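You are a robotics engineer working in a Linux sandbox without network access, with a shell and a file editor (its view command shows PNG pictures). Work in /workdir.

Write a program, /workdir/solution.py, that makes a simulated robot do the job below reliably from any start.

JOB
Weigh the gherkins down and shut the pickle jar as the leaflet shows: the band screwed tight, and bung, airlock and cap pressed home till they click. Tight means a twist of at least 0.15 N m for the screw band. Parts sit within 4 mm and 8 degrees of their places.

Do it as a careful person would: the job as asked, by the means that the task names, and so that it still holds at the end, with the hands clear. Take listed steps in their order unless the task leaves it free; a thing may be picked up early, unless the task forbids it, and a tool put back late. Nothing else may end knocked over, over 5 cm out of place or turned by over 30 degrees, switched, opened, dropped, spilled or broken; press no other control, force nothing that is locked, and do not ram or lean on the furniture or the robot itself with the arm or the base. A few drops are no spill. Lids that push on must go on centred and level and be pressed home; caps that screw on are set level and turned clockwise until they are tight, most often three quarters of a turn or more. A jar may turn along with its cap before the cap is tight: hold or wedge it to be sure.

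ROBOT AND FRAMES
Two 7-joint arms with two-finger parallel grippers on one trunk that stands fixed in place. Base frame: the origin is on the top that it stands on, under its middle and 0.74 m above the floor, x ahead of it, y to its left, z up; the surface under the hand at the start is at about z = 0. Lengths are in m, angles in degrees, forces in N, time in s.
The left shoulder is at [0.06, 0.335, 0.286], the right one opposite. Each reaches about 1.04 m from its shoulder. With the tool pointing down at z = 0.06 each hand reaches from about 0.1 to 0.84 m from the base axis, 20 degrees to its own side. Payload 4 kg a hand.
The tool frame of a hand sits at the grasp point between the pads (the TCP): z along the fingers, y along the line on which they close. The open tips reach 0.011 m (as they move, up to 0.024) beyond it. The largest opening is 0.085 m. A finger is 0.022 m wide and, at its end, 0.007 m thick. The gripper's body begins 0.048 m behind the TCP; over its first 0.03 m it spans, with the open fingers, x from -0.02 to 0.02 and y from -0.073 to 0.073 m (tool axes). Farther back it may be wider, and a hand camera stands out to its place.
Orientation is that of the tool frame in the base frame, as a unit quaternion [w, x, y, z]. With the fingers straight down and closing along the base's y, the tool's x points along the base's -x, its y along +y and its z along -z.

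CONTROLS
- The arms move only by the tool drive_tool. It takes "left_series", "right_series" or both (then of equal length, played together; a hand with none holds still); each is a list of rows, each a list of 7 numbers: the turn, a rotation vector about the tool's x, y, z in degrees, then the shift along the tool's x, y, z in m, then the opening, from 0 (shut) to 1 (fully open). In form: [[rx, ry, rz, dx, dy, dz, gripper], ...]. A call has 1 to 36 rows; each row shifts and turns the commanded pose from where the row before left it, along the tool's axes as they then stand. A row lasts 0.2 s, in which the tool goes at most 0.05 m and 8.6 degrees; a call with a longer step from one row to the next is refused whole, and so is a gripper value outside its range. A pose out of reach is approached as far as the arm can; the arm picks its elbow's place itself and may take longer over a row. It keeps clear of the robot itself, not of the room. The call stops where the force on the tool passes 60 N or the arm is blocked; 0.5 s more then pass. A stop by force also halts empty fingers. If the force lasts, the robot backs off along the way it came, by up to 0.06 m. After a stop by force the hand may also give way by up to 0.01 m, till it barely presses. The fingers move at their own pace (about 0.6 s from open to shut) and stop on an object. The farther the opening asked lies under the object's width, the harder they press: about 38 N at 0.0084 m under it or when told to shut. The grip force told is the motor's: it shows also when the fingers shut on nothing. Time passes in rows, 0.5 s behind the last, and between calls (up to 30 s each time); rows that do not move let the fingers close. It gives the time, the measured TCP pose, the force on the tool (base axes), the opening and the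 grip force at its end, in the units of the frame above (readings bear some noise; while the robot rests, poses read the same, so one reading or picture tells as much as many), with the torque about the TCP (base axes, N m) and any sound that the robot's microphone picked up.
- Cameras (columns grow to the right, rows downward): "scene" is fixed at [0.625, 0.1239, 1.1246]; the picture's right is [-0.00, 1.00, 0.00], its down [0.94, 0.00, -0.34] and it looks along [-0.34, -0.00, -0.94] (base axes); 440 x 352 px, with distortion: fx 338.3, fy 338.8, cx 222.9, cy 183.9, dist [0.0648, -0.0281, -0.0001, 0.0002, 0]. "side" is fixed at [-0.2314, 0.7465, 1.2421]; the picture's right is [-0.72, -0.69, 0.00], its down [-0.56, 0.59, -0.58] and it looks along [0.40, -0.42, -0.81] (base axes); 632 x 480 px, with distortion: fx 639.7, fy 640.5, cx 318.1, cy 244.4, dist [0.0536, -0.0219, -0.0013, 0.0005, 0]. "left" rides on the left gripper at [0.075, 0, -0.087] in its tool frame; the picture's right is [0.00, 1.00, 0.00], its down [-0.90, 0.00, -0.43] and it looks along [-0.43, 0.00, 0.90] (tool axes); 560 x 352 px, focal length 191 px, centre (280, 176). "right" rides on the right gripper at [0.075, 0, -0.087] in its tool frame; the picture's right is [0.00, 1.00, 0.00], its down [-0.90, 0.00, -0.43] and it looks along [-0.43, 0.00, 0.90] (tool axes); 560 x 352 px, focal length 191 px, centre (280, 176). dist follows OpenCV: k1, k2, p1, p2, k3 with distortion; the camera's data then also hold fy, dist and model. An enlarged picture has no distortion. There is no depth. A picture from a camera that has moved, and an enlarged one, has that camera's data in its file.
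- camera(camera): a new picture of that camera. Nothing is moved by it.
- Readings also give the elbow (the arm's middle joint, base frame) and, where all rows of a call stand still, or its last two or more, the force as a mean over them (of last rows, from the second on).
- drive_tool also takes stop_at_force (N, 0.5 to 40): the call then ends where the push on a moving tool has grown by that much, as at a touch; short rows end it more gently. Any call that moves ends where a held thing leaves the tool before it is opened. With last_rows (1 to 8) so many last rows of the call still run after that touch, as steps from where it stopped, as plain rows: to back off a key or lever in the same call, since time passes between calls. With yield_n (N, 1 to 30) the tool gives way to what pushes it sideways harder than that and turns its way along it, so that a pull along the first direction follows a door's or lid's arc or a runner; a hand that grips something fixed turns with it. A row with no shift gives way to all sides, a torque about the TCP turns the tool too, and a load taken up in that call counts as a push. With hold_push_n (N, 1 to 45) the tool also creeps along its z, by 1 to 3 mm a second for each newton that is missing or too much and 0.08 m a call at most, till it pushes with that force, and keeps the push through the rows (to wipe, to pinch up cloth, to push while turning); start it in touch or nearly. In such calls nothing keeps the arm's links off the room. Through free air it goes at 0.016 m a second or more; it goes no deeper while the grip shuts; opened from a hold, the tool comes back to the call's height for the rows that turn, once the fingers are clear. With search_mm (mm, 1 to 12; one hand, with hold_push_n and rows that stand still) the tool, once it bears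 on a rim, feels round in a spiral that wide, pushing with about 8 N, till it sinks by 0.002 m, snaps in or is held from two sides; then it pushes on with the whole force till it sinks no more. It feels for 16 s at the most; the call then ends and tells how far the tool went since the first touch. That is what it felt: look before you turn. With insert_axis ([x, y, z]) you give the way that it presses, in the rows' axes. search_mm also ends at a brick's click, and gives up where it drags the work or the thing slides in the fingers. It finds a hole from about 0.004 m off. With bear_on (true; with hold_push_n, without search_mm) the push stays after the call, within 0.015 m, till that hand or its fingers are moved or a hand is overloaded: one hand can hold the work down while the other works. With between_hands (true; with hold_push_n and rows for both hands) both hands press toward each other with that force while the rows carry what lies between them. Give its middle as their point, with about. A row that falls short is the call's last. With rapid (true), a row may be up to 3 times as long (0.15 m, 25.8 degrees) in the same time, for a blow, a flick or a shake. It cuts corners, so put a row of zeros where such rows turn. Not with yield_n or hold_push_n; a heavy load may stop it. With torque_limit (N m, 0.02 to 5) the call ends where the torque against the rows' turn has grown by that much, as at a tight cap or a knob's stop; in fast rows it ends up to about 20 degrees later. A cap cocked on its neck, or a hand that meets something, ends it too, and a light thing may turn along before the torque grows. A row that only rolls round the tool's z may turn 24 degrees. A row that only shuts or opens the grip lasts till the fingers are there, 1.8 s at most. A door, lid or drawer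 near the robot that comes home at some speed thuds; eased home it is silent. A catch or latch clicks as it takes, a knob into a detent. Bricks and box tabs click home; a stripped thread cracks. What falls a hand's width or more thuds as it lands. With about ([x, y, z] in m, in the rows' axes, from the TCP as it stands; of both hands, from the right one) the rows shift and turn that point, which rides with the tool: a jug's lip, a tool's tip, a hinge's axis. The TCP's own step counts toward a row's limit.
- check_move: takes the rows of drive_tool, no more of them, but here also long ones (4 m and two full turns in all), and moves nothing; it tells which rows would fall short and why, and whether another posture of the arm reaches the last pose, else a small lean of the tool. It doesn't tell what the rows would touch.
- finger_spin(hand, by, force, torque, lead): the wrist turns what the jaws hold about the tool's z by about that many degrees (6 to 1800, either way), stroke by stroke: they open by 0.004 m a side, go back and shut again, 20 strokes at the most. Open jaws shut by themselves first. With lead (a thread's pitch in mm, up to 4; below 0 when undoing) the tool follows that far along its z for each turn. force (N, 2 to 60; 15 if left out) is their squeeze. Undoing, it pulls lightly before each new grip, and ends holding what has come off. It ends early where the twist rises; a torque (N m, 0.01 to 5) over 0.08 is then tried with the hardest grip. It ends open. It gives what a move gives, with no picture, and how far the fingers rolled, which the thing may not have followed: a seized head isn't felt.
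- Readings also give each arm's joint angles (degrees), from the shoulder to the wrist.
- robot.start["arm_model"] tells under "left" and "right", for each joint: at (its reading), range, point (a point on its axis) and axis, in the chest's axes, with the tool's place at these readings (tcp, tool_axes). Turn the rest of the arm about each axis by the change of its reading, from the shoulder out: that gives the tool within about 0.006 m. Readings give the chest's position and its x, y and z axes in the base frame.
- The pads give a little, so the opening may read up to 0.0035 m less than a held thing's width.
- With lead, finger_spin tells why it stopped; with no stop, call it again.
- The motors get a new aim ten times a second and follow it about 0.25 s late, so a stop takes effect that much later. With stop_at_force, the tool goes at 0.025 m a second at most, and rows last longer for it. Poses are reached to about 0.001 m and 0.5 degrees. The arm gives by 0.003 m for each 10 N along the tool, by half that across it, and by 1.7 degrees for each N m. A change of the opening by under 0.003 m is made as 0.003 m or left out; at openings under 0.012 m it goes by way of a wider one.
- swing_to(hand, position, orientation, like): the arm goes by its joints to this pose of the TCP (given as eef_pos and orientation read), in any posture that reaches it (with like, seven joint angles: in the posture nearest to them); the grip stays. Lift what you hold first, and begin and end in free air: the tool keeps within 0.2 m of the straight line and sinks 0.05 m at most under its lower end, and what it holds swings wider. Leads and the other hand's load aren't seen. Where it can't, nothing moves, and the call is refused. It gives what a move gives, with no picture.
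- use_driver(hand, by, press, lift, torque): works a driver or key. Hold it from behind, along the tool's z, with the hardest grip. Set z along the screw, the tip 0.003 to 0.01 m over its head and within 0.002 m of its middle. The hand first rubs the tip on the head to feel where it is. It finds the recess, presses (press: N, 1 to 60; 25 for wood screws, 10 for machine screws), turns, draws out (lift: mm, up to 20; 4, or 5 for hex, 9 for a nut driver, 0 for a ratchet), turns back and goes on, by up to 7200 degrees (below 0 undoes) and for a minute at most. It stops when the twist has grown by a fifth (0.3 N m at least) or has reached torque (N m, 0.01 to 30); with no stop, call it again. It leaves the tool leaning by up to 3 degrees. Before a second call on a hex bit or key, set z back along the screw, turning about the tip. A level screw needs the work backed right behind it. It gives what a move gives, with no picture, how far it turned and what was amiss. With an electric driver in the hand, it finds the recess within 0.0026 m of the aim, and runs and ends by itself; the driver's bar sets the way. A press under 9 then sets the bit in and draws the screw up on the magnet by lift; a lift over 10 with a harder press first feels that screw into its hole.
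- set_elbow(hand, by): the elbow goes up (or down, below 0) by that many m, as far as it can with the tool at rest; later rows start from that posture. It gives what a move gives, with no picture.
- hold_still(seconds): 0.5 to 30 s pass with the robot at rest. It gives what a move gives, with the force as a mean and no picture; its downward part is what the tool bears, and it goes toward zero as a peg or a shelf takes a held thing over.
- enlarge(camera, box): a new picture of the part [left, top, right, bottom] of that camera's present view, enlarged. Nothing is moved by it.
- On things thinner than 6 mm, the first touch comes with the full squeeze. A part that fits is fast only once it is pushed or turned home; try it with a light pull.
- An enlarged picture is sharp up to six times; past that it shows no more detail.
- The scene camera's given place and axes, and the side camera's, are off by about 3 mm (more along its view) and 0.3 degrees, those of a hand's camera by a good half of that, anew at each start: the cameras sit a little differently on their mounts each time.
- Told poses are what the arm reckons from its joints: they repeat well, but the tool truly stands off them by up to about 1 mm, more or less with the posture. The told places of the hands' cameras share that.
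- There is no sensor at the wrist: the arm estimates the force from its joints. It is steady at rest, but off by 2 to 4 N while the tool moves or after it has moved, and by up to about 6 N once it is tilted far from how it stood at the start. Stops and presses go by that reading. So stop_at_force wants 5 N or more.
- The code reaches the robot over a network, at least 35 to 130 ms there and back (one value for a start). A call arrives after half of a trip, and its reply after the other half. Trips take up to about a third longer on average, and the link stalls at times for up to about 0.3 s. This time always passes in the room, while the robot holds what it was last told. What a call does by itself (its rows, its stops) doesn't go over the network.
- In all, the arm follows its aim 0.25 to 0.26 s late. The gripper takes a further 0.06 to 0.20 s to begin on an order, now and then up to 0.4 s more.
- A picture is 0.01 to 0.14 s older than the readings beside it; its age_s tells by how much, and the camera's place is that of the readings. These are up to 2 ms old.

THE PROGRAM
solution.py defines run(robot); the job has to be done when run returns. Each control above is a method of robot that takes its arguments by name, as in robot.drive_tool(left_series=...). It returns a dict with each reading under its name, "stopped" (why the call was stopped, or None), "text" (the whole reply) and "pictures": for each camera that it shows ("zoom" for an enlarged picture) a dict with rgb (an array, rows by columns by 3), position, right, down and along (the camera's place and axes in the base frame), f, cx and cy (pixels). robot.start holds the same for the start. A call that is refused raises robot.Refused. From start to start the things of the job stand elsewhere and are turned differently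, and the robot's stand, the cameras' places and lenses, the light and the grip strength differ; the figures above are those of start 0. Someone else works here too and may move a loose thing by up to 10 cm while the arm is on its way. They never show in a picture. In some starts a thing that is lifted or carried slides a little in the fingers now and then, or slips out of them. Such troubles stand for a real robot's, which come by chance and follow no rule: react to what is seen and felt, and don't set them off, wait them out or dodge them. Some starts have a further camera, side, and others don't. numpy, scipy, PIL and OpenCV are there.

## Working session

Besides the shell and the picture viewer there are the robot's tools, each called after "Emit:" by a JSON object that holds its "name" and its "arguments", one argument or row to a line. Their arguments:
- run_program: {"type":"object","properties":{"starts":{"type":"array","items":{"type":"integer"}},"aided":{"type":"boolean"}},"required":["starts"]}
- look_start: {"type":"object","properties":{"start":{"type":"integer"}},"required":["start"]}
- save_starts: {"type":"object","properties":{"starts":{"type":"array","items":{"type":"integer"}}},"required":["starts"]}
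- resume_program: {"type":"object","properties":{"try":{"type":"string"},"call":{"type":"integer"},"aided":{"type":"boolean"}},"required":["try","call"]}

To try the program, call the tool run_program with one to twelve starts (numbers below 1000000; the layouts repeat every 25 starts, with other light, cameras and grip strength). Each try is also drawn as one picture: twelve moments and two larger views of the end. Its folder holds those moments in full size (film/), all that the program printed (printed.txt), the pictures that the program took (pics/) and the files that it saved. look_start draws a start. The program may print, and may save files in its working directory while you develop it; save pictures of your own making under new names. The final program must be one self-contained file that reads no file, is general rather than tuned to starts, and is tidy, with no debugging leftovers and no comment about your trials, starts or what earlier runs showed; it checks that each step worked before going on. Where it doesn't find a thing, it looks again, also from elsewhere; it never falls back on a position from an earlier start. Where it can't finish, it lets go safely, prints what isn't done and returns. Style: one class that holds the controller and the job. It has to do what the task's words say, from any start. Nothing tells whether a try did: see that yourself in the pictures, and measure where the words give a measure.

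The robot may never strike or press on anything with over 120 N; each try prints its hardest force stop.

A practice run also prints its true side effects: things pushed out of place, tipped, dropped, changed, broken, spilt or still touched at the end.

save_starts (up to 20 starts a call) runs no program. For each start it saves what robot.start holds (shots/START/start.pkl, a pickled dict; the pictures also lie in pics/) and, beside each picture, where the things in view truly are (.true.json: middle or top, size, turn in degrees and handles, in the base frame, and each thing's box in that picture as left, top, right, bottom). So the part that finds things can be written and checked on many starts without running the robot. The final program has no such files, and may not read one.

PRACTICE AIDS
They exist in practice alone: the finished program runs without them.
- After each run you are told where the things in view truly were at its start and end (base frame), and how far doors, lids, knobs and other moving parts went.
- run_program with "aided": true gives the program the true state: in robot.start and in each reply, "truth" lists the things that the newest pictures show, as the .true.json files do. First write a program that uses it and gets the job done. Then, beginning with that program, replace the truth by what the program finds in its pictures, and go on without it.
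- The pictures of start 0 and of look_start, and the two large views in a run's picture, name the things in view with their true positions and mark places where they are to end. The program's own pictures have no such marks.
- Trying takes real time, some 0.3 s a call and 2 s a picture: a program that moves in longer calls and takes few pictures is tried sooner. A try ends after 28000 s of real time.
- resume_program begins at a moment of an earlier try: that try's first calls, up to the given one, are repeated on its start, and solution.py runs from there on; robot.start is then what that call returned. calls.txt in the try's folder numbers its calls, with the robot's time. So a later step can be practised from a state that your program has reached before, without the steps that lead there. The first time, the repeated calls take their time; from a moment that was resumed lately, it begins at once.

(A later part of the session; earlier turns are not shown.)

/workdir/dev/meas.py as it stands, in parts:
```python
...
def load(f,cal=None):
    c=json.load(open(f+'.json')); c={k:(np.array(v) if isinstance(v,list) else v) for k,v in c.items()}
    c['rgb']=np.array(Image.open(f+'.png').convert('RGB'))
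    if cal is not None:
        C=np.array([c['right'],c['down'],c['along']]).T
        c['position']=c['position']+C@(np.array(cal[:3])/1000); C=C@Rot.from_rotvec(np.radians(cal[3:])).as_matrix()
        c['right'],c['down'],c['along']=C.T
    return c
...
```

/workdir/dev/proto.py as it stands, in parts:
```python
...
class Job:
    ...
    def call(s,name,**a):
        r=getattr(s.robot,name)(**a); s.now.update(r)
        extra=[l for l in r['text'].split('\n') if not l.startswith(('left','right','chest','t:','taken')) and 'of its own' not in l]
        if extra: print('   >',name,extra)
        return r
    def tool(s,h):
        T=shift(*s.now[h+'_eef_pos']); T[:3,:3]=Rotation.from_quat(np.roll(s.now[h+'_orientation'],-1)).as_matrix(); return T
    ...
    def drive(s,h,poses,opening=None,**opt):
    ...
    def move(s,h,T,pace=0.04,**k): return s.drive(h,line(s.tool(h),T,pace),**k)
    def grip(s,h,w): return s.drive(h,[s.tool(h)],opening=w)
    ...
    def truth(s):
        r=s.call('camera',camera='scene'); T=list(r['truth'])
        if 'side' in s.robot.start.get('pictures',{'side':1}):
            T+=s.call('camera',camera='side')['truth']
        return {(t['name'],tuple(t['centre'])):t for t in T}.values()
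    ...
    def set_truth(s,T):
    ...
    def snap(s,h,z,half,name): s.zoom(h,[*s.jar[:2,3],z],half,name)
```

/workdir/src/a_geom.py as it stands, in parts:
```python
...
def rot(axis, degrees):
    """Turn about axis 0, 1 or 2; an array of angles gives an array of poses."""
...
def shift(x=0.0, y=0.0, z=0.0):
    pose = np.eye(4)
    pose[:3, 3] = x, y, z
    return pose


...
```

```bash
cd /workdir; cat src/b_parts.py; cat dev/proto.py
```

```text
# ---------------------------------------------------------------- the things
# A shape is a list of skins, each an array of rings of points, given in
# millimetres. Every part has its origin under its middle, as it stands when it
# is fitted; a weight has it on the axis of the jar.

def lathe(*profile, sides=48):
    angle = np.arange(sides) * 2 * np.pi / sides
    return MM * np.array([np.c_[r * np.cos(angle), r * np.sin(angle), np.full(sides, z)] for r, z in profile])


def prism(outline, bottom, top):
    outline = np.array(outline, float)
    middle = outline * 0 + outline.mean(0)
    return MM * np.array([np.c_[ring, np.full(len(ring), z)]
                          for ring, z in ((middle, bottom), (outline, bottom), (outline, top), (middle, top))])


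def block(x0, x1, half, bottom, top):
    return prism([(x1, -half), (x1, half), (x0, half), (x0, -half)], bottom, top)


def segment(radius, cut):
    angle = np.linspace(-1, 1, 21) * np.arccos(cut / radius)
    return radius * np.c_[np.cos(angle), np.sin(angle)]


SHAPES = {
    "grid": [lathe((0, 0), (47, 0), (47, 3), (6, 3), (6, 36), (0, 36))],
    "weight": [prism(segment(45, 8), 0, 14), block(19, 29, 16, 14, 32)],
    "seal": [lathe((53, 0), (61, 0), (61, 4.5), (53, 4.5), (53, 0))],
    "lid": [lathe((0, 0), (46, 0), (46, 10), (61, 10), (61, 14), (16, 14), (16, 25), (8, 25), (8, 5), (0, 5))],
    "band": [lathe((62, 0), (66, 0), (66, 24), (52, 24), (52, 21), (62, 21), (62, 0)),
             block(50, 74, 6, 24, 46), block(-74, -50, 6, 24, 46)],
    "bung": [lathe((0, 0), (6.5, 0), (8, 5), (8, 12), (14, 12), (14, 22), (4.5, 22), (4.5, 5), (0, 5))],
    "cup": [lathe((0, 0), (4.5, 0), (4.5, 14), (18, 14), (18, 50), (20.5, 50), (20.5, 52), (18, 52), (18, 62), (0, 62))],
    "float": [lathe((0, 0), (10.5, 0), (10.5, 30), (6, 30), (6, 44), (0, 44))],
    "cap": [lathe((0, 0), (21, 0), (21, 23), (0, 23))],
    "cross": [block(-70, 70, 6, 0, 12), block(-6, 6, 70, 0, 12)],
    "rack": [block(-60, 60, 28, 0, 20)],
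}


def cloud(shape, spacing=0.009):
    """Points spread over the surface of a shape."""
    points = []
    for skin in shape:
        for axis in (0, 1):
            ahead = np.roll(skin, -1, axis) if axis else np.concatenate([skin[1:], skin[-1:]])
            count = int(np.linalg.norm(ahead - skin, axis=2).max() / spacing) + 1
            skin = np.concatenate([skin + (ahead - skin) * i / count for i in range(count)], 0)
        points.append(skin.reshape(-1, 3))
    points = np.concatenate(points)
    return points[np.unique(np.round(points / spacing), axis=0, return_index=True)[1]]


CLOUDS = {kind: cloud(shape) for kind, shape in SHAPES.items()}
from scipy.spatial import cKDTree
from PIL import Image
import json, pickle
np.set_printoptions(precision=4,suppress=True,linewidth=170)
PARK={'left':np.array([25,-15,0,95,0,100,90.]),'right':np.array([-25,-15,0,95,0,100,-90.])}
def kind(n): return n.split()[0]
class Job:
    def __init__(s,robot):
        s.robot=robot; s.now=dict(robot.start); s.opening={h:s.now[h+'_opening'] if s.now[h+'_gripper_force']<5 else 0 for h in HANDS}
        s.things={}; s.held=None; s.top=0.175; s.n=0
    def call(s,name,**a):
        r=getattr(s.robot,name)(**a); s.now.update(r)
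        extra=[l for l in r['text'].split('\n') if not l.startswith(('left','right','chest','t:','taken')) and 'of its own' not in l]
        if extra: print('   >',name,extra)
        return r
    def tool(s,h):
        T=shift(*s.now[h+'_eef_pos']); T[:3,:3]=Rotation.from_quat(np.roll(s.now[h+'_orientation'],-1)).as_matrix(); return T
    def joints(s,h): return np.array(s.now[h+'_joint angles'])*JOINT_SIGNS[h]
    def drive(s,h,poses,opening=None,**opt):
        if opening is not None: s.opening[h]=opening
        g=float(np.clip(s.opening[h]/FULL_OPENING,0,1))
        poses=[s.tool(h)]+list(poses)
        rows=[[*map(float,np.roll(between(a,b),3)),g] for a,b in zip(poses,poses[1:])]
        for i in range(0,len(rows),36):
            r=s.call('drive_tool',**{h+'_series':rows[i:i+36]},**opt)
            if r['stopped']: break
        e=s.tool(h)[:3,3]-poses[-1][:3,3]
        print(f"  {s.now['t']:.0f}s {h} at",s.tool(h)[:3,3],'err',np.round(e*1000,1),np.round(np.linalg.norm(between(s.tool(h),poses[-1])[3:]),1),'F',s.now[h+'_wrist_force'],'M',s.now[h+'_wrist_torque'],'w',s.now[h+'_opening'],s.now[h+'_gripper_force'],np.round(s.joints(h)),r['stopped'] or '')
        return r
    def move(s,h,T,pace=0.04,**k): return s.drive(h,line(s.tool(h),T,pace),**k)
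    def grip(s,h,w): return s.drive(h,[s.tool(h)],opening=w)
    def clearance(s,h,Q,opening,skip=(),load=None,jar=True):
        balls=hand_balls(opening)
        if load is not None: balls=np.vstack([balls,np.c_[load,np.full(len(load),0.004)]])
        C,r=arm_balls(h,Q,balls); x,y,z=np.moveaxis(C,-1,0); nb=len(balls)
        def cyl(cx,cy,R,top):
            a,b=np.hypot(x-cx,y-cy)-R,z-top
            return np.hypot(np.maximum(a,0),np.maximum(b,0))+np.minimum(np.maximum(a,b),0)
        d=z.copy(); d[:,:PAD_BALLS]+=0.01; d[:,len(hand_balls(0)):nb]+=0.01
        if jar:
            j=s.jar[:2,3]; d=np.minimum(d,np.minimum(cyl(*j,0.072,min(s.top,0.21)),cyl(*j,0.022,s.top)))
        d=np.minimum(d,cyl(0,0,0.055,0.11)); d=np.minimum(d,cyl(np.minimum(0,0.025-0.25*z),0,0.035,2))
        d=np.minimum(d,cyl(*SHOULDER[OTHER[h]][:2],0.07,0.35)); d[:,:nb]=np.minimum(d,cyl(*SHOULDER[h][:2],0.052,0.34))[:,:nb]
        u,v,_=np.moveaxis(apply(np.linalg.inv(s.leaflet),C),-1,0)
        d=np.minimum(d,0.13-v)
        d=np.minimum(d,np.max([np.abs(u)-0.215,z-0.268,(-0.1-v)*0.89+z*0.45],0))
        P=[apply(T,CLOUDS[kind(n)]) for n,T in s.things.items() if n not in skip]
        if P: d=np.minimum(d,cKDTree(np.vstack(P)).query(C,distance_upper_bound=0.1)[0]-0.002)
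        O,ro=arm_balls(OTHER[h],s.joints(OTHER[h]),hand_balls(FULL_OPENING))
        d=np.minimum(d,(np.linalg.norm(C[:,:,None]-O[0][PAD_BALLS:],axis=3)-ro[PAD_BALLS:]).min(2)-0.03)
        return (d-r).min(1)
    def raised(s,h,T,H):
        T=shift(z=max(0,H-T[2,3]))@T
        w=T[:3,3]-HAND_LENGTH*T[:3,2]-SHOULDER[h]; far=np.sqrt(max(0.715**2-w[2]**2,0.01)); r=np.hypot(*w[:2])
        return shift(*(w[:2]*(far/r-1)))@T if r>far and H>0 else T
    def route(s,h,a,b,skip=(),load=None):
        best=None
        for H in(0,0.1,0.15,0.2,0.25,0.3,0.35,0.4):
            a1,b1=s.raised(h,a,H),s.raised(h,b,H); qa,qb=arm_joints(h,a1),arm_joints(h,b1)
            n=int(np.abs(qb-qa).max()/2)+2
            mid=arm_frames(h,np.linspace(qa,qb,n))[2]
            up,dn=line(a,a1,0.012),line(b1,b,0.012)
            path=np.array([a]+up+list(mid)+dn); Q=arm_joints(h,path)
            c=s.clearance(h,Q,s.opening[h],skip,load)
            P=path[:,:3,3]; need=np.minimum(0.02,np.minimum(c[0]-0.002+0.15*np.linalg.norm(P-P[0],axis=1),c[-1]-0.002+0.15*np.linalg.norm(P-P[-1],axis=1)))
            rm=joint_room(Q); bad=max((need-c).max(),(min(rm[0],rm[-1],0)-rm.min()-2)*0.01)
            if best is None or bad<best[0]-0.002: best=(bad,H,path)
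            if bad<=0: break
        print('  route',h,best[:2])
        return best[2]
    def travel(s,h,T,pace=0.04):
        load=apply(s.held[2],CLOUDS[kind(s.held[1])]) if s.held and s.held[0]==h else None
        path=s.route(h,s.tool(h),T,load=load); out=[path[0]]
        for p,n in zip(path[1:],path[2:]):
            e=between(out[-1],n)
            if np.linalg.norm(e[:3])>pace or np.linalg.norm(e[3:])>8: out+=line(out[-1],p,0.048,8.4)
        out+=line(out[-1],path[-1],0.048,8.4)
        return s.drive(h,out[1:])
    def swing(s,h,q):
        T=arm_frames(h,q)[2]
        s.call('swing_to',hand=h,position=T[:3,3].tolist(),orientation=np.roll(Rotation.from_matrix(T[:3,:3]).as_quat(),1).tolist(),like=(q*JOINT_SIGNS[h]).tolist())
        print('  swing',h,q,s.joints(h),s.now['t'])
    def park(s,h):
        q=PARK[h].copy(); q[6]=np.clip(s.joints(h)[6],-150,150); s.travel(h,arm_frames(h,q)[2])
    def truth(s):
        r=s.call('camera',camera='scene'); T=list(r['truth'])
        if 'side' in s.robot.start.get('pictures',{'side':1}):
            T+=s.call('camera',camera='side')['truth']
        return {(t['name'],tuple(t['centre'])):t for t in T}.values()
    def show(s,*names):
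        for t in s.truth():
            if any(n in t['name'] for n in names): print('  TRUE',t['name'],t['centre'],t['yaw'],t['tilt'],t['foot_top_z'])
    def set_truth(s,T):
        M={'pressing grid':'grid','rubber seal':'seal','jar lid':'lid','screw band':'band','rubber bung':'bung','airlock cup':'cup','airlock float':'float','airlock cap':'cap','seal holder':'cross','airlock holder':'rack'}
        k=0; s.things={}
        for t in T:
            P=shift(*t['centre'][:2],max(0,t['foot_top_z'][0]))@rot(2,t['yaw'])
            if t['name']=='pickle jar': s.jar=P
            elif t['name']=='leaflet': s.leaflet=P
            elif t['centre'][2]>0.1: pass
            elif t['name']=='marble weight': k+=1; s.things['weight %d'%k]=P@shift(x=-0.0265)
            elif t['name']=='airlock cup': s.things['cup']=shift(*t['centre'][:2],0.0185)@rot(2,157.5)@rot(1,84)@shift(z=-0.031)
            else: s.things[M[t['name']]]=P
    def zoom(s,h,P,half,name=None):
        C=s.tool(h)@CAMERA_MOUNT; p=apply(np.linalg.inv(C),P); c=p[:2]/p[2]*HAND_FOCAL+[280,176]
        hh=min(176,max(29.4,HAND_FOCAL*half/p[2])); hw=hh*560/352; c=np.clip(c,[hw,hh],[560-hw,352-hh])
        pic=s.call('enlarge',camera=h,box=[int(c[0]-hw),int(c[1]-hh),int(c[0]+hw),int(c[1]+hh)])['pictures']['zoom']
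        if name:
            Image.fromarray(pic['rgb']).save(name+'.png'); json.dump({**{k:(v.tolist() if hasattr(v,'tolist') else v) for k,v in pic.items() if k!='rgb'},'tool':{a:s.tool(a).tolist() for a in HANDS},'w':{a:s.now[a+'_opening'] for a in HANDS}},open(name+'.json','w'))
        return pic
    def grasps(s,k):
        """(grasp pose in the part's frame, width, cost)"""
        out=[]
        def add(base,w,cost=0,tilts=range(-40,41,5)):
            for t in tilts:
                out.append((base@rot(1,t)@TOOL_DOWN@shift(z=-tip_reach(w)+0.011*abs(np.tan(np.radians(t)))*0.5),w,cost+abs(t)*0.3))
        if k in('grid','lid','bung','float','cap'):
            w,z={'grid':(0.012,0.016),'lid':(0.032,0.016),'bung':(0.028,0.0135),'float':(0.012,0.033),'cap':(0.042,0.008)}[k]
            for a in range(0,360,15): add(shift(z=z)@rot(2,a),w)
        if k=='weight':
            for a in(90,270): add(shift(0.024,0,0.018)@rot(2,a),0.01)
        if k=='band':
            for a in(0,180):
                for b in(0,180): add(rot(2,a)@shift(0.062,0,0.028)@rot(2,b),0.012)
        if k=='seal':
            for a in range(0,360,15):
                for b in(90,270): add(rot(2,a)@shift(0.057,0,0.0007)@rot(2,b),0.008)
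        if k=='cup':
            for b in range(35,75,5):
                for f in(0,180):
                    out.append((shift(z=0.034)@rot(1,-b)@TOOL_DOWN@rot(2,f)@shift(z=0.009-tip_reach(0.036)),0.036,abs(b-45)*0.1))
        return out
    def plan(s,n,hands=HANDS):
        G=s.grasps(kind(n)); best=[]
        for h in hands:
            T=np.array([s.things[n]@g for g,_,_ in G]); w=G[0][1]+0.02
            Q=arm_joints(h,T); Q2=arm_joints(h,T@shift(z=-0.07)); rm=np.minimum(joint_room(Q),joint_room(Q2))
            for i in np.flatnonzero(rm>0):
                best.append((G[i][2]+max(0,15-rm[i])*0.5+abs(Q[i,6])*0.01+max(0,60-Q[i,3])*0.05,h,i,Q[i],Q2[i],w))
        best.sort(key=lambda b:b[0])
        for c,h,i,q,q2,w in best:
            cl=s.clearance(h,np.linspace(q,q2,4),w,skip=(n,)).min()
            if cl>0.003: print('plan',n,h,round(c,1),np.round(q),'tilt',round(180-lean(s.things[n]@G[i][0])),cl); return h,G[i][0],G[i][1]
    def pick(s,n,hands=HANDS):
        h,G,w=s.plan(n,hands); T=s.things[n]@G
        s.opening[h]=FULL_OPENING
        s.travel(h,T@shift(z=-0.07)); s.zoom(h,s.things[n][:3,3]+[0,0,0.01],0.075 if kind(n) in('seal','lid','band','grid','weight') else 0.04,n.replace(' ','')+'_a')
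        s.grip(h,w+0.02); s.move(h,T,stop_at_force=8); s.grip(h,0)
        hold=np.linalg.inv(s.tool(h))@s.things.pop(n); s.held=(h,n,hold)
        s.move(h,shift(z=0.04)@s.tool(h),0.02)
        return h,hold
    def slot(s,h,targets,hold):
        T=np.array([t@np.linalg.inv(hold) for t in targets]); Q=arm_joints(h,T)
        c=np.maximum(0,25-joint_room(Q))+np.abs(Q[:,6]-s.joints(h)[6])*0.01+1000*np.maximum(0,0.01-s.clearance(h,Q,0.03,jar=False))
        return T[c.argmin()]
    def watch(s,h,z,d=0.22,az=None):
        best=None
        for a in (range(0,360,15) if az is None else [az]):
            T=shift(*s.jar[:2,3],z)@rot(2,a)@rot(1,90)@rot(2,90)@shift(z=-d)@np.linalg.inv(CAMERA_MOUNT)
            q=arm_joints(h,T); c=min(joint_room(q),25)+min(0.08,s.clearance(h,q,0.085)[0])*500
            if best is None or c>best[0]: best=(c,T,a)
        print('watch',best[0],best[2]); s.opening[h]=0.085; s.travel(h,best[1])
    def snap(s,h,z,half,name): s.zoom(h,[*s.jar[:2,3],z],half,name)
```

```bash
cd /workdir; cat dev/p1.py dev/p2.py; cat dev/meas.py; cat tmp/mont.py tmp/mr.py; ls runs
```

```text
def run(robot):
    j=Job(robot); j.set_truth(robot.start['truth'])
    for h in HANDS: j.swing(h,PARK[h])
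    ring=lambda z:[j.jar@shift(z=z)@rot(2,a) for a in range(0,360,15)]
    def step(n,targets,hover,hands,depth=0.004,half=0.07,open_by=0.012):
        h,hold=j.pick(n,hands); o=OTHER[h]; nm=n.replace(' ','')
        T=j.slot(h,targets,hold); j.travel(h,shift(z=hover)@T)
        zc=(j.tool(h)@hold)[2,3]+0.015
        j.watch(o,zc,0.25); j.snap(o,zc,0.045,nm+'_s1'); j.zoom(h,(j.tool(h)@hold)[:3,3],half,nm+'_h'); j.show(kind(n))
        j.move(h,shift(z=0.006)@T,0.01,stop_at_force=6)
        j.move(h,shift(z=-depth)@T,0.002,stop_at_force=6); j.snap(o,0.175,0.045,nm+'_s2'); j.show(kind(n))
        j.grip(h,j.now[h+'_opening']+open_by); j.held=None
        j.move(h,shift(z=hover+0.01)@j.tool(h),0.02); j.zoom(h,j.jar[:3,3]+[0,0,0.16],0.07,nm+'_e'); j.snap(o,0.175,0.045,nm+'_s3');j.show(kind(n))
        j.park(o); j.park(h)
    step('grid',ring(0.126),0.065,HANDS)
    step('weight 1',[j.jar@shift(z=0.129)],0.062,['left'],open_by=0.007)
    step('weight 2',[j.jar@shift(z=0.129)@rot(2,180)],0.062,['left'],open_by=0.007)
    step('seal',ring(0.172),0.025,HANDS)
    step('lid',ring(0.1665),0.03,HANDS)
def run(robot):
    j=Job(robot); j.set_truth(j.truth()); j.top=0.195
    j.call('set_elbow',hand='left',by=0.3); print(j.joints('left'))
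    h,hold=j.pick('band',['right']); o='left'
    # start of a stroke: wrist wound back
    best=None
    for a in range(0,360,15):
        T=np.array([j.jar@shift(z=0.16)@rot(2,a-b)@np.linalg.inv(hold) for b in range(0,360,10)])
        Q=arm_joints(h,T); ok=(joint_room(Q)>0)&(np.abs(np.diff(Q[:,6],prepend=Q[0,6]))<40); n=np.argmin(np.r_[ok,False])
        if best is None or n>best[0]: best=(n,T[0],a)
    print(best[0],best[2]); T=best[1]
    j.travel(h,shift(z=0.045)@T)
    j.watch(o,0.2,0.28); j.snap(o,0.2,0.05,'band_s1'); j.zoom(h,(j.tool(h)@hold)[:3,3],0.08,'band_h'); j.show('band')
    j.move(h,shift(z=0.025)@T,0.01,stop_at_force=6)
    j.move(h,shift(z=-0.004)@T,0.002,stop_at_force=6); j.snap(o,0.18,0.05,'band_s2'); j.show('band','jar')
    for k in range(10):
        A=j.tool(h); c=apply(np.linalg.inv(A),(A@hold)[:3,3])
        j.call('drive_tool',right_series=[[0,0,7.5,0,0,0,0]]*4,about=c.tolist(),hold_push_n=5,torque_limit=0.8)
        print(k,j.now['t'],(j.tool(h)@hold)[:3,3],round(heading((j.tool(h)@hold)[:3,0])),j.now[h+'_wrist_force'],j.now[h+'_wrist_torque'],j.now['stopped'],j.joints(h))
        if k%3==0: j.show('band','pickle')
        if j.now['stopped']: break
    j.snap(o,0.18,0.05,'band_s3'); j.show('band','jar','seal')
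exec(open('/workdir/dev/base.py').read())
from scipy.optimize import least_squares
np.set_printoptions(precision=2,suppress=True,linewidth=170)
def load(f,cal=None):
    c=json.load(open(f+'.json')); c={k:(np.array(v) if isinstance(v,list) else v) for k,v in c.items()}
    c['rgb']=np.array(Image.open(f+'.png').convert('RGB'))
    if cal is not None:
        C=np.array([c['right'],c['down'],c['along']]).T
        c['position']=c['position']+C@(np.array(cal[:3])/1000); C=C@Rot.from_rotvec(np.radians(cal[3:])).as_matrix()
        c['right'],c['down'],c['along']=C.T
    return c
def ring(r,z,n=64):
    a=np.arange(n)*2*np.pi/n; return np.c_[r*np.cos(a),r*np.sin(a),np.full(n,z)]
def box(x0,x1,y0,y1,z): return np.array([[x1,y0,z],[x1,y1,z],[x0,y1,z],[x0,y0,z]],float)
def lathe(pr): return np.array([ring(r,z) for r,z in pr])
def edges(lofts,eye,crease=20):
    """visible edges: index pairs into the stacked vertices + fraction"""
    A=[];tris=[];off=0;out=[]
    V=np.concatenate([l.reshape(-1,3) for l in lofts])
    for l in lofts:
        m,n,_=l.shape; I=off+np.arange(m*n).reshape(m,n); J=np.roll(I,-1,1); off+=m*n
        N=np.cross(V[J[1:]]-V[I[:-1]],V[I[1:]]-V[J[:-1]]); N/=np.linalg.norm(N,axis=2,keepdims=True)+1e-12
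        F=((eye-(V[I[:-1]]+V[J[1:]])/2)*N).sum(2)>0
        tris+=[np.stack([I[:-1],J[:-1],J[1:]],-1)[F],np.stack([I[:-1],J[1:],I[1:]],-1)[F]]
        for a,b,f1,f2,n1,n2 in((I[1:-1],J[1:-1],F[:-1],F[1:],N[:-1],N[1:]),(I[:-1],I[1:],F,np.roll(F,1,1),N,np.roll(N,1,1))):
            k=(f1!=f2)|(f1&((n1*n2).sum(2)<np.cos(np.radians(crease))))
            out.append(np.c_[a[k],b[k],(f1!=f2)[k]])
    E=np.concatenate(out);T=V[np.concatenate(tris)]
    L=np.linalg.norm(V[E[:,0]]-V[E[:,1]],axis=1); cnt=np.ceil(L/2.0).astype(int)
    t=np.concatenate([(np.arange(c)+.5)/c for c in cnt if c]); E=np.repeat(E,cnt,0)
    P=V[E[:,0]]*(1-t[:,None])+V[E[:,1]]*t[:,None]
    D=P-eye; a,b,c=(T-eye).transpose(1,0,2)
    s=[D@np.cross(u,v).T for u,v in((a,b),(b,c),(c,a))]
    nn=np.cross(b-a,c-a); k=(a*nn).sum(1)/(D@nn.T-1e-12)
    hid=((s[0]<0)&(s[1]<0)&(s[2]<0)&(k<1-0.7/np.linalg.norm(D,axis=1)[:,None])).any(1)
    return E[~hid],t[~hid]
def pts(lofts,E,t):
    V=np.concatenate([l.reshape(-1,3) for l in lofts]); return V[E[:,0]]*(1-t[:,None])+V[E[:,1]]*t[:,None],V[E[:,1]]-V[E[:,0]]
def search(img,uv,nr,k):
    s=np.arange(-k-1,k+1.01,0.5); tg=np.c_[-nr[:,1],nr[:,0]]; pr=0
    for w in(-2,0,2):
        X=(uv[:,None]+s[None,:,None]*nr[:,None]+w*tg[:,None]-0.5).astype(np.float32)
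        pr=pr+cv2.remap(img,X[...,0],X[...,1],cv2.INTER_LINEAR,borderMode=cv2.BORDER_REPLICATE)/3
    g=np.linalg.norm(pr[:,2:]-pr[:,:-2],axis=2); s=s[1:-1]
    pk=(g[:,1:-1]>=g[:,2:])&(g[:,1:-1]>g[:,:-2])
    sc=np.sqrt(g[:,1:-1])*pk*np.exp(-0.5*(s[1:-1]/(k*0.6))**2); i=sc.argmax(1)+1; r=np.arange(len(i))
    d=0.5*(g[r,i-1]-g[r,i+1])/(g[r,i-1]-2*g[r,i]+g[r,i+1]-1e-9)
    return s[i]+0.5*np.clip(d,-1,1),g[r,i]*(sc.max(1)>0)
def fitshape(model,x0,free,pics,pose0,posefree,out,ks=(12,8,5,3,3,2),thr=2.5,clear=False):
    """mm units. pose: x,y,z,yaw,tilt"""
    x=dict(x0); names=free.split(); v=np.r_[[x[n] for n in names],np.array(pose0,float)[posefree],np.zeros(2*len(pics))]
    def unpack(v):
        d=dict(x0); d.update(zip(names,v)); p=np.array(pose0,float); p[posefree]=v[len(names):len(names)+len(posefree)]
        return model(**d),p[:3],rz(p[3])@Rot.from_euler('y',p[4],degrees=True).as_matrix(),v[len(names)+len(posefree):].reshape(-1,2),d,p
    imgs=[cv2.GaussianBlur(np.sqrt(p['rgb'].astype(np.float32))*16,(0,0),0.8) for p in pics]
    def pj(pic,P,sh): return proj(pic,P/1000+(sh[0]*pic['right']+sh[1]*pic['down'])/1000)
    for k in ks:
        lo,t,R,sh,_,_=unpack(v); S=[]
        for pic,img,s in zip(pics,imgs,sh):
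            E,tt=edges(lo,R.T@(pic['position']*1000-t)); P,T=pts(lo,E,tt); P=P@R.T+t; T=T@R.T
            uv=pj(pic,P,s); tg=pj(pic,P+0.01*T,s)-uv; tg/=np.linalg.norm(tg,axis=1,keepdims=True); nr=np.c_[tg[:,1],-tg[:,0]]
            d,g=search(img,uv,nr,k); ok=(g>thr)&(uv[:,0]>3)&(uv[:,0]<557)&(uv[:,1]>3)&(uv[:,1]<349)
            S.append((E[ok],tt[ok],(uv+d[:,None]*nr)[ok],nr[ok],uv,np.where(E[ok][:,2],1,0.5)))
        def res(v):
            lo,t,R,sh,_,_=unpack(v)
            return np.concatenate([((pj(pic,pts(lo,E,tt)[0]@R.T+t,s)-q)*nr).sum(1)*w for pic,s,(E,tt,q,nr,_,w) in zip(pics,sh,S)]+[sh.ravel()*2])
        o=least_squares(res,v,loss='cauchy',f_scale=k/5); v=o.x
    _,_,_,sh,d,p=unpack(v)
    print(out,{k:round(float(a),2) for k,a in d.items()},p,sh.ravel(),'mad',np.median(np.abs(o.fun)).round(2))
    ims=[]
    for pic,s in zip(pics,S):
        im=cv2.resize(pic['rgb'],None,fx=2,fy=2,interpolation=cv2.INTER_CUBIC)
        for u in s[4]: cv2.circle(im,(int(u[0]*32-8),int(u[1]*32-8)),16,(255,0,255),-1,cv2.LINE_AA,4)
        c=int(np.clip(s[4][:,0].mean()*2-380,0,360)); ims.append(im[:,c:c+760])
    Image.fromarray(np.hstack(ims)).save('/workdir/tmp/'+out+'.png')
import sys, numpy as np
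from PIL import Image
def mont(files,cols,out,scale=1):
    ims=[Image.open(f).convert('RGB') for f in files]
    w=max(i.width for i in ims);h=max(i.height for i in ims)
    w=int(w*scale);h=int(h*scale)
    rows=(len(ims)+cols-1)//cols
    M=Image.new('RGB',(w*cols,h*rows))
    for k,i in enumerate(ims):
        M.paste(i.resize((int(i.width*scale),int(i.height*scale)),Image.LANCZOS),((k%cols)*w,(k//cols)*h))
    M.save(out)
if __name__=='__main__':
    mont(sys.argv[4:],int(sys.argv[1]),sys.argv[3],float(sys.argv[2]))
import sys
from PIL import Image
# montage: out cols scale files (file ending in * is rotated by 180)
out,cols,sc=sys.argv[1],int(sys.argv[2]),float(sys.argv[3]);fs=sys.argv[4:]
w,h=int(560*sc),int(352*sc);M=Image.new('RGB',(w*cols,h*((len(fs)+cols-1)//cols)))
for k,f in enumerate(fs):
    try: im=Image.open(f)
    except Exception as e: print(e);continue
    if '_s' in f.split('/')[-1]: im=im.rotate(180)
    M.paste(im.resize((w,h),Image.LANCZOS),((k%cols)*w,(k//cols)*h))
M.save('/workdir/tmp/'+out+'.png')
002_start0
003_start0
004_start4
005_start0
006_start0
007_start0
008_start0
009_start0
010_start0
```

```bash
cd /workdir; python - <<'E'
import pickle,json
s=pickle.load(open('shots/0/start.pkl','rb'))
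print(s.keys())
T=json.load(open('shots/0/pics/000_scene.true.json')) if False else None
import glob
print(glob.glob('shots/0/pics/*'))
E
cat shots/0/pics/*scene*.true.json | head -c 5000
```

```text
dict_keys(['stopped', 'text', 't', 'left_eef_pos', 'left_orientation', 'left_wrist_force', 'left_wrist_torque', 'left_opening', 'left_gripper_force', 'left_joint angles', 'left_elbow', 'right_eef_pos', 'right_orientation', 'right_wrist_force', 'right_wrist_torque', 'right_opening', 'right_gripper_force', 'right_joint angles', 'right_elbow', 'chest position', 'chest axes', 'pictures', 'arm_model'])
['shots/0/pics/000_scene.png', 'shots/0/pics/000_left.json', 'shots/0/pics/000_left.png', 'shots/0/pics/000_side.true.json', 'shots/0/pics/000_scene.json', 'shots/0/pics/000_scene.true.json', 'shots/0/pics/000_right.true.json', 'shots/0/pics/000_right.png', 'shots/0/pics/000_left.true.json', 'shots/0/pics/000_side.json', 'shots/0/pics/000_right.json', 'shots/0/pics/000_side.png']
{"time_s": 0.0, "things": [{"name": "pressing grid", "centre": [0.203, 0.29, 0.018], "size": [0.094, 0.094, 0.036], "yaw": 108.0, "tilt": 0, "foot_top_z": [0.0, 0.036], "box": [258, 169, 285, 195]}, {"name": "marble weight", "centre": [0.522, 0.323, 0.016], "size": [0.037, 0.089, 0.032], "yaw": -157.0, "tilt": 0, "foot_top_z": [0.0, 0.032], "box": [276, 268, 303, 286]}, {"name": "marble weight", "centre": [0.287, 0.504, 0.016], "size": [0.037, 0.089, 0.032], "yaw": 6.0, "tilt": 0, "foot_top_z": [0.0, 0.032], "box": [321, 197, 348, 210]}, {"name": "rubber seal", "centre": [0.162, -0.144, 0.002], "size": [0.122, 0.122, 0.004], "yaw": 178.0, "tilt": 0, "foot_top_z": [0.0, 0.005], "box": [133, 161, 148, 186]}, {"name": "jar lid", "centre": [0.479, -0.124, 0.013], "size": [0.122, 0.122, 0.025], "yaw": 178.0, "tilt":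 0, "foot_top_z": [0.0, 0.025], "box": [128, 242, 167, 280]}, {"name": "airlock float", "centre": [0.194, 0.18, 0.022], "size": [0.021, 0.021, 0.044], "yaw": 2.0, "tilt": 0, "foot_top_z": [0.0, 0.044], "box": [237, 173, 243, 182]}, {"name": "screw band", "centre": [0.359, -0.322, 0.023], "size": [0.148, 0.132, 0.046], "yaw": -98.0, "tilt": 0, "foot_top_z": [0.0, 0.046], "box": [64, 204, 112, 245]}, {"name": "rubber bung", "centre": [0.485, 0.158, 0.011], "size": [0.028, 0.028, 0.022], "yaw": -22.0, "tilt": 0, "foot_top_z": [0.0, 0.022], "box": [231, 258, 239, 267]}, {"name": "airlock cup", "centre": [0.392, 0.485, 0.018], "size": [0.041, 0.041, 0.062], "yaw": -101.0, "tilt": 84, "foot_top_z": [-0.012, 0.049], "box": [328, 223, 342, 242]}, {"name": "airlock cap", "centre": [0.184, 0.085, 0.012], "size": [0.042, 0.042, 0.023], "yaw": -88.0, "tilt": 0, "foot_top_z": [0.0, 0.023], "box": [207, 169, 220, 182]}, {"name": "pickle jar", "centre": [0.34, 0.1, 0.088], "size": [0.14, 0.14, 0.175], "yaw": -90.0, "tilt": 0, "foot_top_z": [0.0, 0.175], "box": [195, 186, 239, 239]}, {"name": "seal holder", "centre": [0.285, -0.07, 0.006], "size": [0.14, 0.14, 0.012], "yaw": -45.0, "tilt": 0, "foot_top_z": [0.0, 0.012], "box": [151, 200, 183, 219]}, {"name": "leaflet", "centre": [0.68, -0.001, 0.133], "size": [0.42, 0.193, 0.265], "yaw": -94.0, "tilt": 0, "foot_top_z": [0.0, 0.265], "box": [74, 290, 261, 369]}, {"name": "airlock holder", "centre": [0.43, 0.27, 0.01], "size": [0.12, 0.056, 0.02], "yaw": -90.0, "tilt": 0, "foot_top_z": [0.0, 0.02], "box": [250, 237, 288, 255]}]}
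```

View /workdir/start0/pics/000_side.png

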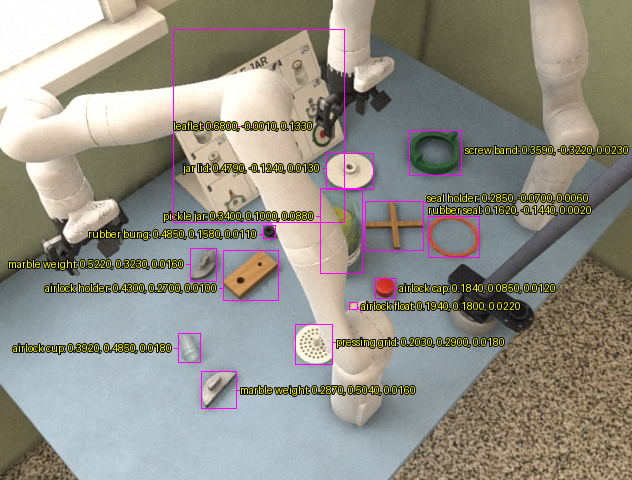

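```bash
cd /workdir; python - <<'E'
import json
T=json.load(open('shots/0/pics/000_scene.true.json'))['things']
keep=[{k:t[k] for k in('name','centre','yaw','foot_top_z')} for t in T if t['name'] not in('pressing grid','marble weight','rubber seal','jar lid')]
open('dev/t0.py','w').write('T0='+repr(keep)+'\n')
E
sed -i "s/j.set_truth(j.truth())/j.set_truth(T0)/" dev/p2.py
python - <<'E'
p='/workdir/dev/proto.py'; s=open(p).read()
s=s.replace("""        if 'side' in s.robot.start.get('pictures',{'side':1}):
            T+=s.call('camera',camera='side')['truth']
""","""        try: T+=s.call('camera',camera='side')['truth']
        except s.robot.Refused: pass
""")
open(p,'w').write(s)
E
cat src/a_geom.py src/b_parts.py dev/proto.py dev/t0.py dev/p2.py > solution.py
```

```text
(no output)
```

Emit:
{"name": "resume_program", "arguments": {
  "try": "009_start0",
  "call": 129,
  "aided": true
}}

```text
start 0: the program ran to its end; ended at 255 s after 39 calls; force stops 0; side effects: pj band is still touched; picture: runs/011_start0/film.png
truly, at the start (base frame, m): pressing grid middle [0.203, 0.29, 0.018], turned 108.0 degrees; marble weight middle [0.522, 0.323, 0.016], turned -157.0 degrees; marble weight middle [0.287, 0.504, 0.016], turned 6.0 degrees; rubber seal middle [0.162, -0.144, 0.002], turned 178.0 degrees; jar lid middle [0.479, -0.124, 0.013], turned 178.0 degrees; airlock float middle [0.194, 0.18, 0.022], turned 2.0 degrees; screw band middle [0.359, -0.322, 0.023], turned -98.0 degrees; rubber bung middle [0.485, 0.158, 0.011], turned -22.0 degrees; airlock cup middle [0.392, 0.485, 0.018], turned -101.0 degrees; airlock cap middle [0.184, 0.085, 0.012], turned -88.0 degrees; pickle jar middle [0.34, 0.1, 0.088], turned -90.0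 degrees; seal holder middle [0.285, -0.07, 0.006], turned -45.0 degrees; leaflet middle [0.68, -0.001, 0.133], turned -94.0 degrees; airlock holder middle [0.43, 0.27, 0.01], turned -90.0 degrees
truly, at the end (base frame, m): marble weight middle [0.339, 0.07, 0.146], turned -91.0 degrees; marble weight middle [0.341, 0.129, 0.146], turned 89.0 degrees; rubber seal middle [0.34, 0.099, 0.174], turned -152.0 degrees; jar lid middle [0.34, 0.099, 0.18], turned 164.0 degrees; airlock float middle [0.194, 0.18, 0.022], turned 2.0 degrees; screw band middle [0.34, 0.1, 0.183], turned 104.0 degrees; rubber bung middle [0.485, 0.158, 0.011], turned -22.0 degrees; airlock cup middle [0.392, 0.485, 0.018], turned -101.0 degrees; airlock cap middle [0.184, 0.085, 0.012], turned -88.0 degrees; pickle jar middle [0.34, 0.1, 0.088], turned -91.0 degrees; airlock holder middle [0.43, 0.27, 0.01], turned -90.0 degrees; seal holder middle [0.285, -0.07, 0.006], turned -45.0 degrees; leaflet middle [0.68, -0.001, 0.133], turned -94.0 degrees
as the tool got"]
  239s right at [0.2941 0.0549 0.2168] err [0.  0.1 8.7] 0.4 F [-0.3, -3.4, -0.6] M [0.19, 0.07, 0.23] w 0.0121 37.9 [  36.   25.   33.   97.  -18.   59. -149.] stopped in row 12 (right hand): the force on the tool changed by as much as was asked; the commanded pose now lies on the row's line, as far along as the tool got
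  TRUE jar lid [0.339, 0.1, 0.18] 165.0 0 [0.168, 0.193]
  TRUE screw band [0.34, 0.1, 0.188] 44.0 0 [0.165, 0.211]
  TRUE pickle jar [0.34, 0.1, 0.088] -90.0 0 [0.0, 0.175]
0 240.8 [0.3396 0.1004 0.1636] 15 [-3.1, -3.0, 1.9] [-0.23, -0.3, 0.17] None [  45.6   25.9   25.9   93.8  -15.7   59.7 -118.3]
  TRUE screw band [0.34, 0.1, 0.187] 15.0 0 [0.164, 0.21]
  TRUE pickle jar [0.34, 0.1, 0.088] -90.0 0 [0.0, 0.175]
1 242.5 [0.3393 0.1014 0.1616] -15 [-3.0, -0.5, 1.8] [-0.32, -0.53, 0.35] None [ 53.1  28.7  18.7  87.8 -13.   61.9 -89.7]
2 243.9 [0.34   0.1033 0.1586] -44 [-1.0, 1.7, 2.7] [-0.4, -0.21, 0.37] None [ 57.8  32.2  11.6  80.8  -9.4  64.5 -63.9]
3 245.3 [0.3409 0.1039 0.1561] -74 [0.6, 3.6, 2.2] [-0.72, 0.2, 0.23] None [ 59.6  35.    4.8  75.   -4.5  66.5 -39.8]
  TRUE screw band [0.34, 0.099, 0.186] -75.0 0 [0.162, 0.21]
  TRUE pickle jar [0.34, 0.099, 0.088] -90.0 0 [0.0, 0.176]
4 247.1 [0.3425 0.1043 0.1536] -104 [2.2, 4.4, 1.8] [-0.08, 0.16, 0.27] None [ 60.4  36.5  -2.   72.3   0.2  67.  -16.3]
5 248.5 [0.3455 0.1043 0.1511] -135 [5.7, 3.9, 1.8] [-0.03, 0.11, 0.15] None [61.2 36.3 -9.1 73.1  4.5 65.9  7.7]
6 249.9 [0.3473 0.1028 0.1501] -166 [4.1, 0.4, 5.6] [-0.31, -0.29, 0.18] None [ 62.8  34.8 -16.3  76.8   8.5  64.4  31.8]
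  TRUE screw band [0.34, 0.1, 0.184] -165.0 0 [0.161, 0.207]
  TRUE pickle jar [0.34, 0.1, 0.088] -91.0 0 [0.0, 0.175]
7 251.6 [0.347  0.1002 0.1512] 165 [5.6, -1.1, 6.5] [-0.84, 0.02, 0.19] None [ 65.9  32.6 -23.6  82.1  11.8  63.3  56.6]
8 253.0 [0.3453 0.0989 0.153 ] 134 [3.8, -3.0, 6.2] [-0.79, 0.22, 0.27] None [ 70.5  29.8 -30.8  88.6  15.5  61.9  82.4]
9 254.4 [0.3433 0.0988 0.1551] 104 [3.3, -5.1, 6.6] [-0.3, 0.59, 0.07] None [ 77.4  27.3 -38.1  94.8  18.7  60.4 109.9]
  TRUE screw band [0.34, 0.1, 0.183] 104.0 0 [0.16, 0.206]
  TRUE pickle jar [0.34, 0.1, 0.088] -91.0 0 [0.0, 0.175]
  TRUE rubber seal [0.34, 0.099, 0.174] -152.0 0 [0.172, 0.177]
  TRUE jar lid [0.34, 0.099, 0.18] 164.0 0 [0.168, 0.193]
  TRUE screw band [0.34, 0.1, 0.183] 104.0 0 [0.16, 0.206]
  TRUE pickle jar [0.34, 0.1, 0.088] -91.0 0 [0.0, 0.175]
  TRUE seal holder [0.285, -0.07, 0.006] -45.0 0 [0.0, 0.012]
```

```bash
cd /workdir; head -c 2500 runs/011_start0/printed.txt; python tmp/mr.py m 2 1 runs/011_start0/band_{a,h,s1,s2,s3}.png; tail -30 runs/011_start0/calls.txt | cut -c1-200
```

```text
[  5.  -15.6  14.   95.2   3.6 100.1  25.4]
plan band right 3.1 [ 18.  30.   0. 128. -11.  25. -54.] tilt 5 0.03805040678318475
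  route right (np.float64(-0.05336470730709955), 0)
  215s right at [ 0.3687 -0.2515  0.1218] err [-0.1  1.   0.2] 0.5 F [-0.5, -1.0, 0.6] M [0.03, -0.1, 0.23] w 0.0851 0.0 [ 18.  20.   1. 124.  -8.  39. -57.] 
  217s right at [ 0.3688 -0.2519  0.1222] err [ 0.1 -0.4  0.4] 0.2 F [-0.6, -1.1, 0.2] M [0.06, -0.11, 0.25] w 0.0323 0.1 [ 18.  20.   1. 124.  -8.  39. -57.] 
  220s right at [ 0.3683 -0.2583  0.052 ] err [0.4 0.2 0.1] 0.3 F [-1.4, -1.6, 1.0] M [-0.02, 0.02, 0.28] w 0.0323 0.1 [ 18.  30.  -0. 128. -10.  25. -55.] 
  222s right at [ 0.3685 -0.2583  0.0521] err [0.2 0.  0.1] 0.6 F [-1.1, -1.9, 0.8] M [0.05, -0.22, 0.33] w 0.0121 37.4 [ 17.  30.  -0. 128. -10.  25. -56.] 
  223s right at [ 0.3679 -0.2583  0.0926] err [-0.6  0.   0.5] 0.1 F [-0.2, -1.4, -1.6] M [0.11, -0.06, 0.16] w 0.0121 37.8 [ 16.  24.   2. 126.  -9.  33. -57.] 
34 135
  route right (np.float64(-0.002), 0.3)
  230s right at [0.2939 0.0557 0.2551] err [-0.2  0.9 -2. ] 0.3 F [-0.8, -1.8, 0.5] M [0.08, -0.08, 0.26] w 0.0121 37.1 [  36.   23.   34.   93.  -16.   65. -152.] 
watch 62.92970421819858 255
  route left (np.float64(-0.07786894468683432), 0)
  234s left at [0.3848 0.263  0.2294] err [ 1.2  0.2 -0.5] 0.3 F [-0.4, 2.8, 1.4] M [0.25, -0.13, 0.13] w 0.0851 0.0 [ 12.  39.  23. 106. -47. 100. -17.] 
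  TRUE screw band [0.34, 0.101, 0.226] 45.0 0 [0.203, 0.25]
  236s right at [0.2941 0.0539 0.237 ] err [ 0.  -0.9 -0.1] 0.2 F [-0.6, -0.3, 0.9] M [-0.13, 0.07, 0.24] w 0.0121 37.6 [  36.   24.   34.   95.  -17.   62. -151.] 
   > drive_tool ["stopped in row 12 (right hand): the force on the tool changed by as much as was asked; the commanded pose now lies on the row's line, as far along as the tool got"]
  239s right at [0.2941 0.0549 0.2168] err [0.  0.1 8.7] 0.4 F [-0.3, -3.4, -0.6] M [0.19, 0.07, 0.23] w 0.0121 37.9 [  36.   25.   33.   97.  -18.   59. -149.] stopped in row 12 (right hand): the force on the tool changed by as much as was asked; the commanded pose now lies on the row's line, as far along as the tool got
  TRUE jar lid [0.339, 0.1, 0.18] 165.0 0 [0.168, 0.193]
  TRUE screw band [0.34, 0.1, 0.188] 44.0 0 [0.165, 0.211]
  TRUE pickle jar [0.34, 0.1, 0.088] -90.0 0 [0.0, 0.175]
0 240.8 [0.3396 0.1004 0.1636] 15 [-3.1, -3.0, 1.9] [-0.23, -0.3, 0.17] None [  45.6   25.9   25.9   93.8  -15.7   59.7 -118.3]
  TRUE screw band [0.34, 0.1, 0.187] 15.0 0 139 233.9 s enlarge
140 234.1 s enlarge
141 234.3 s camera
142 234.4 s camera
143 235.8 s drive_tool
144 238.8 s drive_tool
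145 238.9 s enlarge
146 239.2 s camera
147 239.3 s camera
148 240.8 s drive_tool
149 240.9 s camera
150 241.0 s camera
151 242.5 s drive_tool
152 243.9 s drive_tool
153 245.3 s drive_tool
154 245.5 s camera
155 245.6 s camera
156 247.1 s drive_tool
157 248.5 s drive_tool
158 249.9 s drive_tool
159 250.0 s camera
160 250.1 s camera
161 251.6 s drive_tool
162 253.0 s drive_tool
163 254.4 s drive_tool
164 254.5 s camera
165 254.7 s camera
166 254.8 s enlarge
167 255.0 s camera
168 255.2 s camera
```

View /workdir/tmp/m.png

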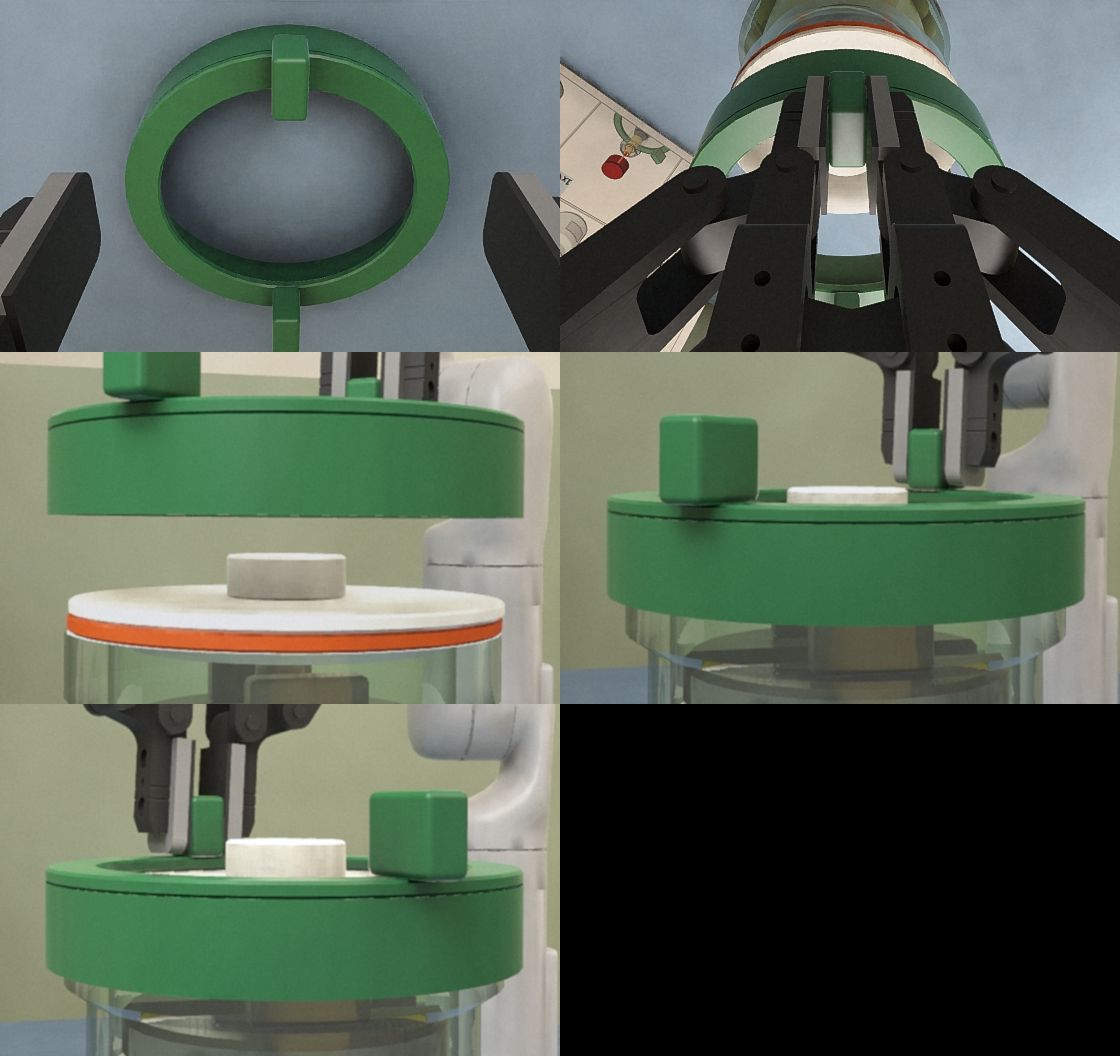

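```bash
cd /workdir; cat > dev/p3.py <<'E'
def run(robot):
    j=Job(robot); j.set_truth(T0); j.top=0.195; h='right'; j.opening[h]=0
    c=j.jar[:3,3]
    def twist():
        r=j.tool(h)[:3,3]-c; return (np.cross(r,j.now[h+'_wrist_force'])+j.now[h+'_wrist_torque'])[2]
    def turned(T,a): return shift(*c)@shift(z=-0.006*a/360)@rot(2,-a)@shift(*-c)@T
    A=j.tool(h)
    def tr():
        t={x['name']:x for x in j.truth()}
        print('   TR',[(n,t[n]['centre'],t[n]['yaw'],t[n]['tilt']) for n in('screw band','pickle jar') if n in t],round(twist(),2))
    j.drive(h,[turned(A,a) for a in np.arange(7.5,271,7.5)]); tr()
    for a in range(280,330,10):
        j.drive(h,[turned(A,a-5),turned(A,a)]); tr()
    B=j.tool(h); j.grip(h,0.03); j.move(h,shift(z=0.03)@B)
    B2=turned(B,-180); B2[2,3]=B[2,3]
    j.drive(h,[shift(z=0.03-0.006*a/360)@turned(B,-a) for a in np.arange(7.5,181,7.5)])
    j.move(h,B2); j.grip(h,0); tr()
    for a in range(10,181,10):
        j.drive(h,[turned(B2,a-5),turned(B2,a)]); tr()
        if abs(twist())>2.5: break
    j.snap('left',0.18,0.05,'band_s3')
E
cat src/a_geom.py src/b_parts.py dev/proto.py dev/t0.py dev/p3.py > solution.py
```

```text
(no output)
```

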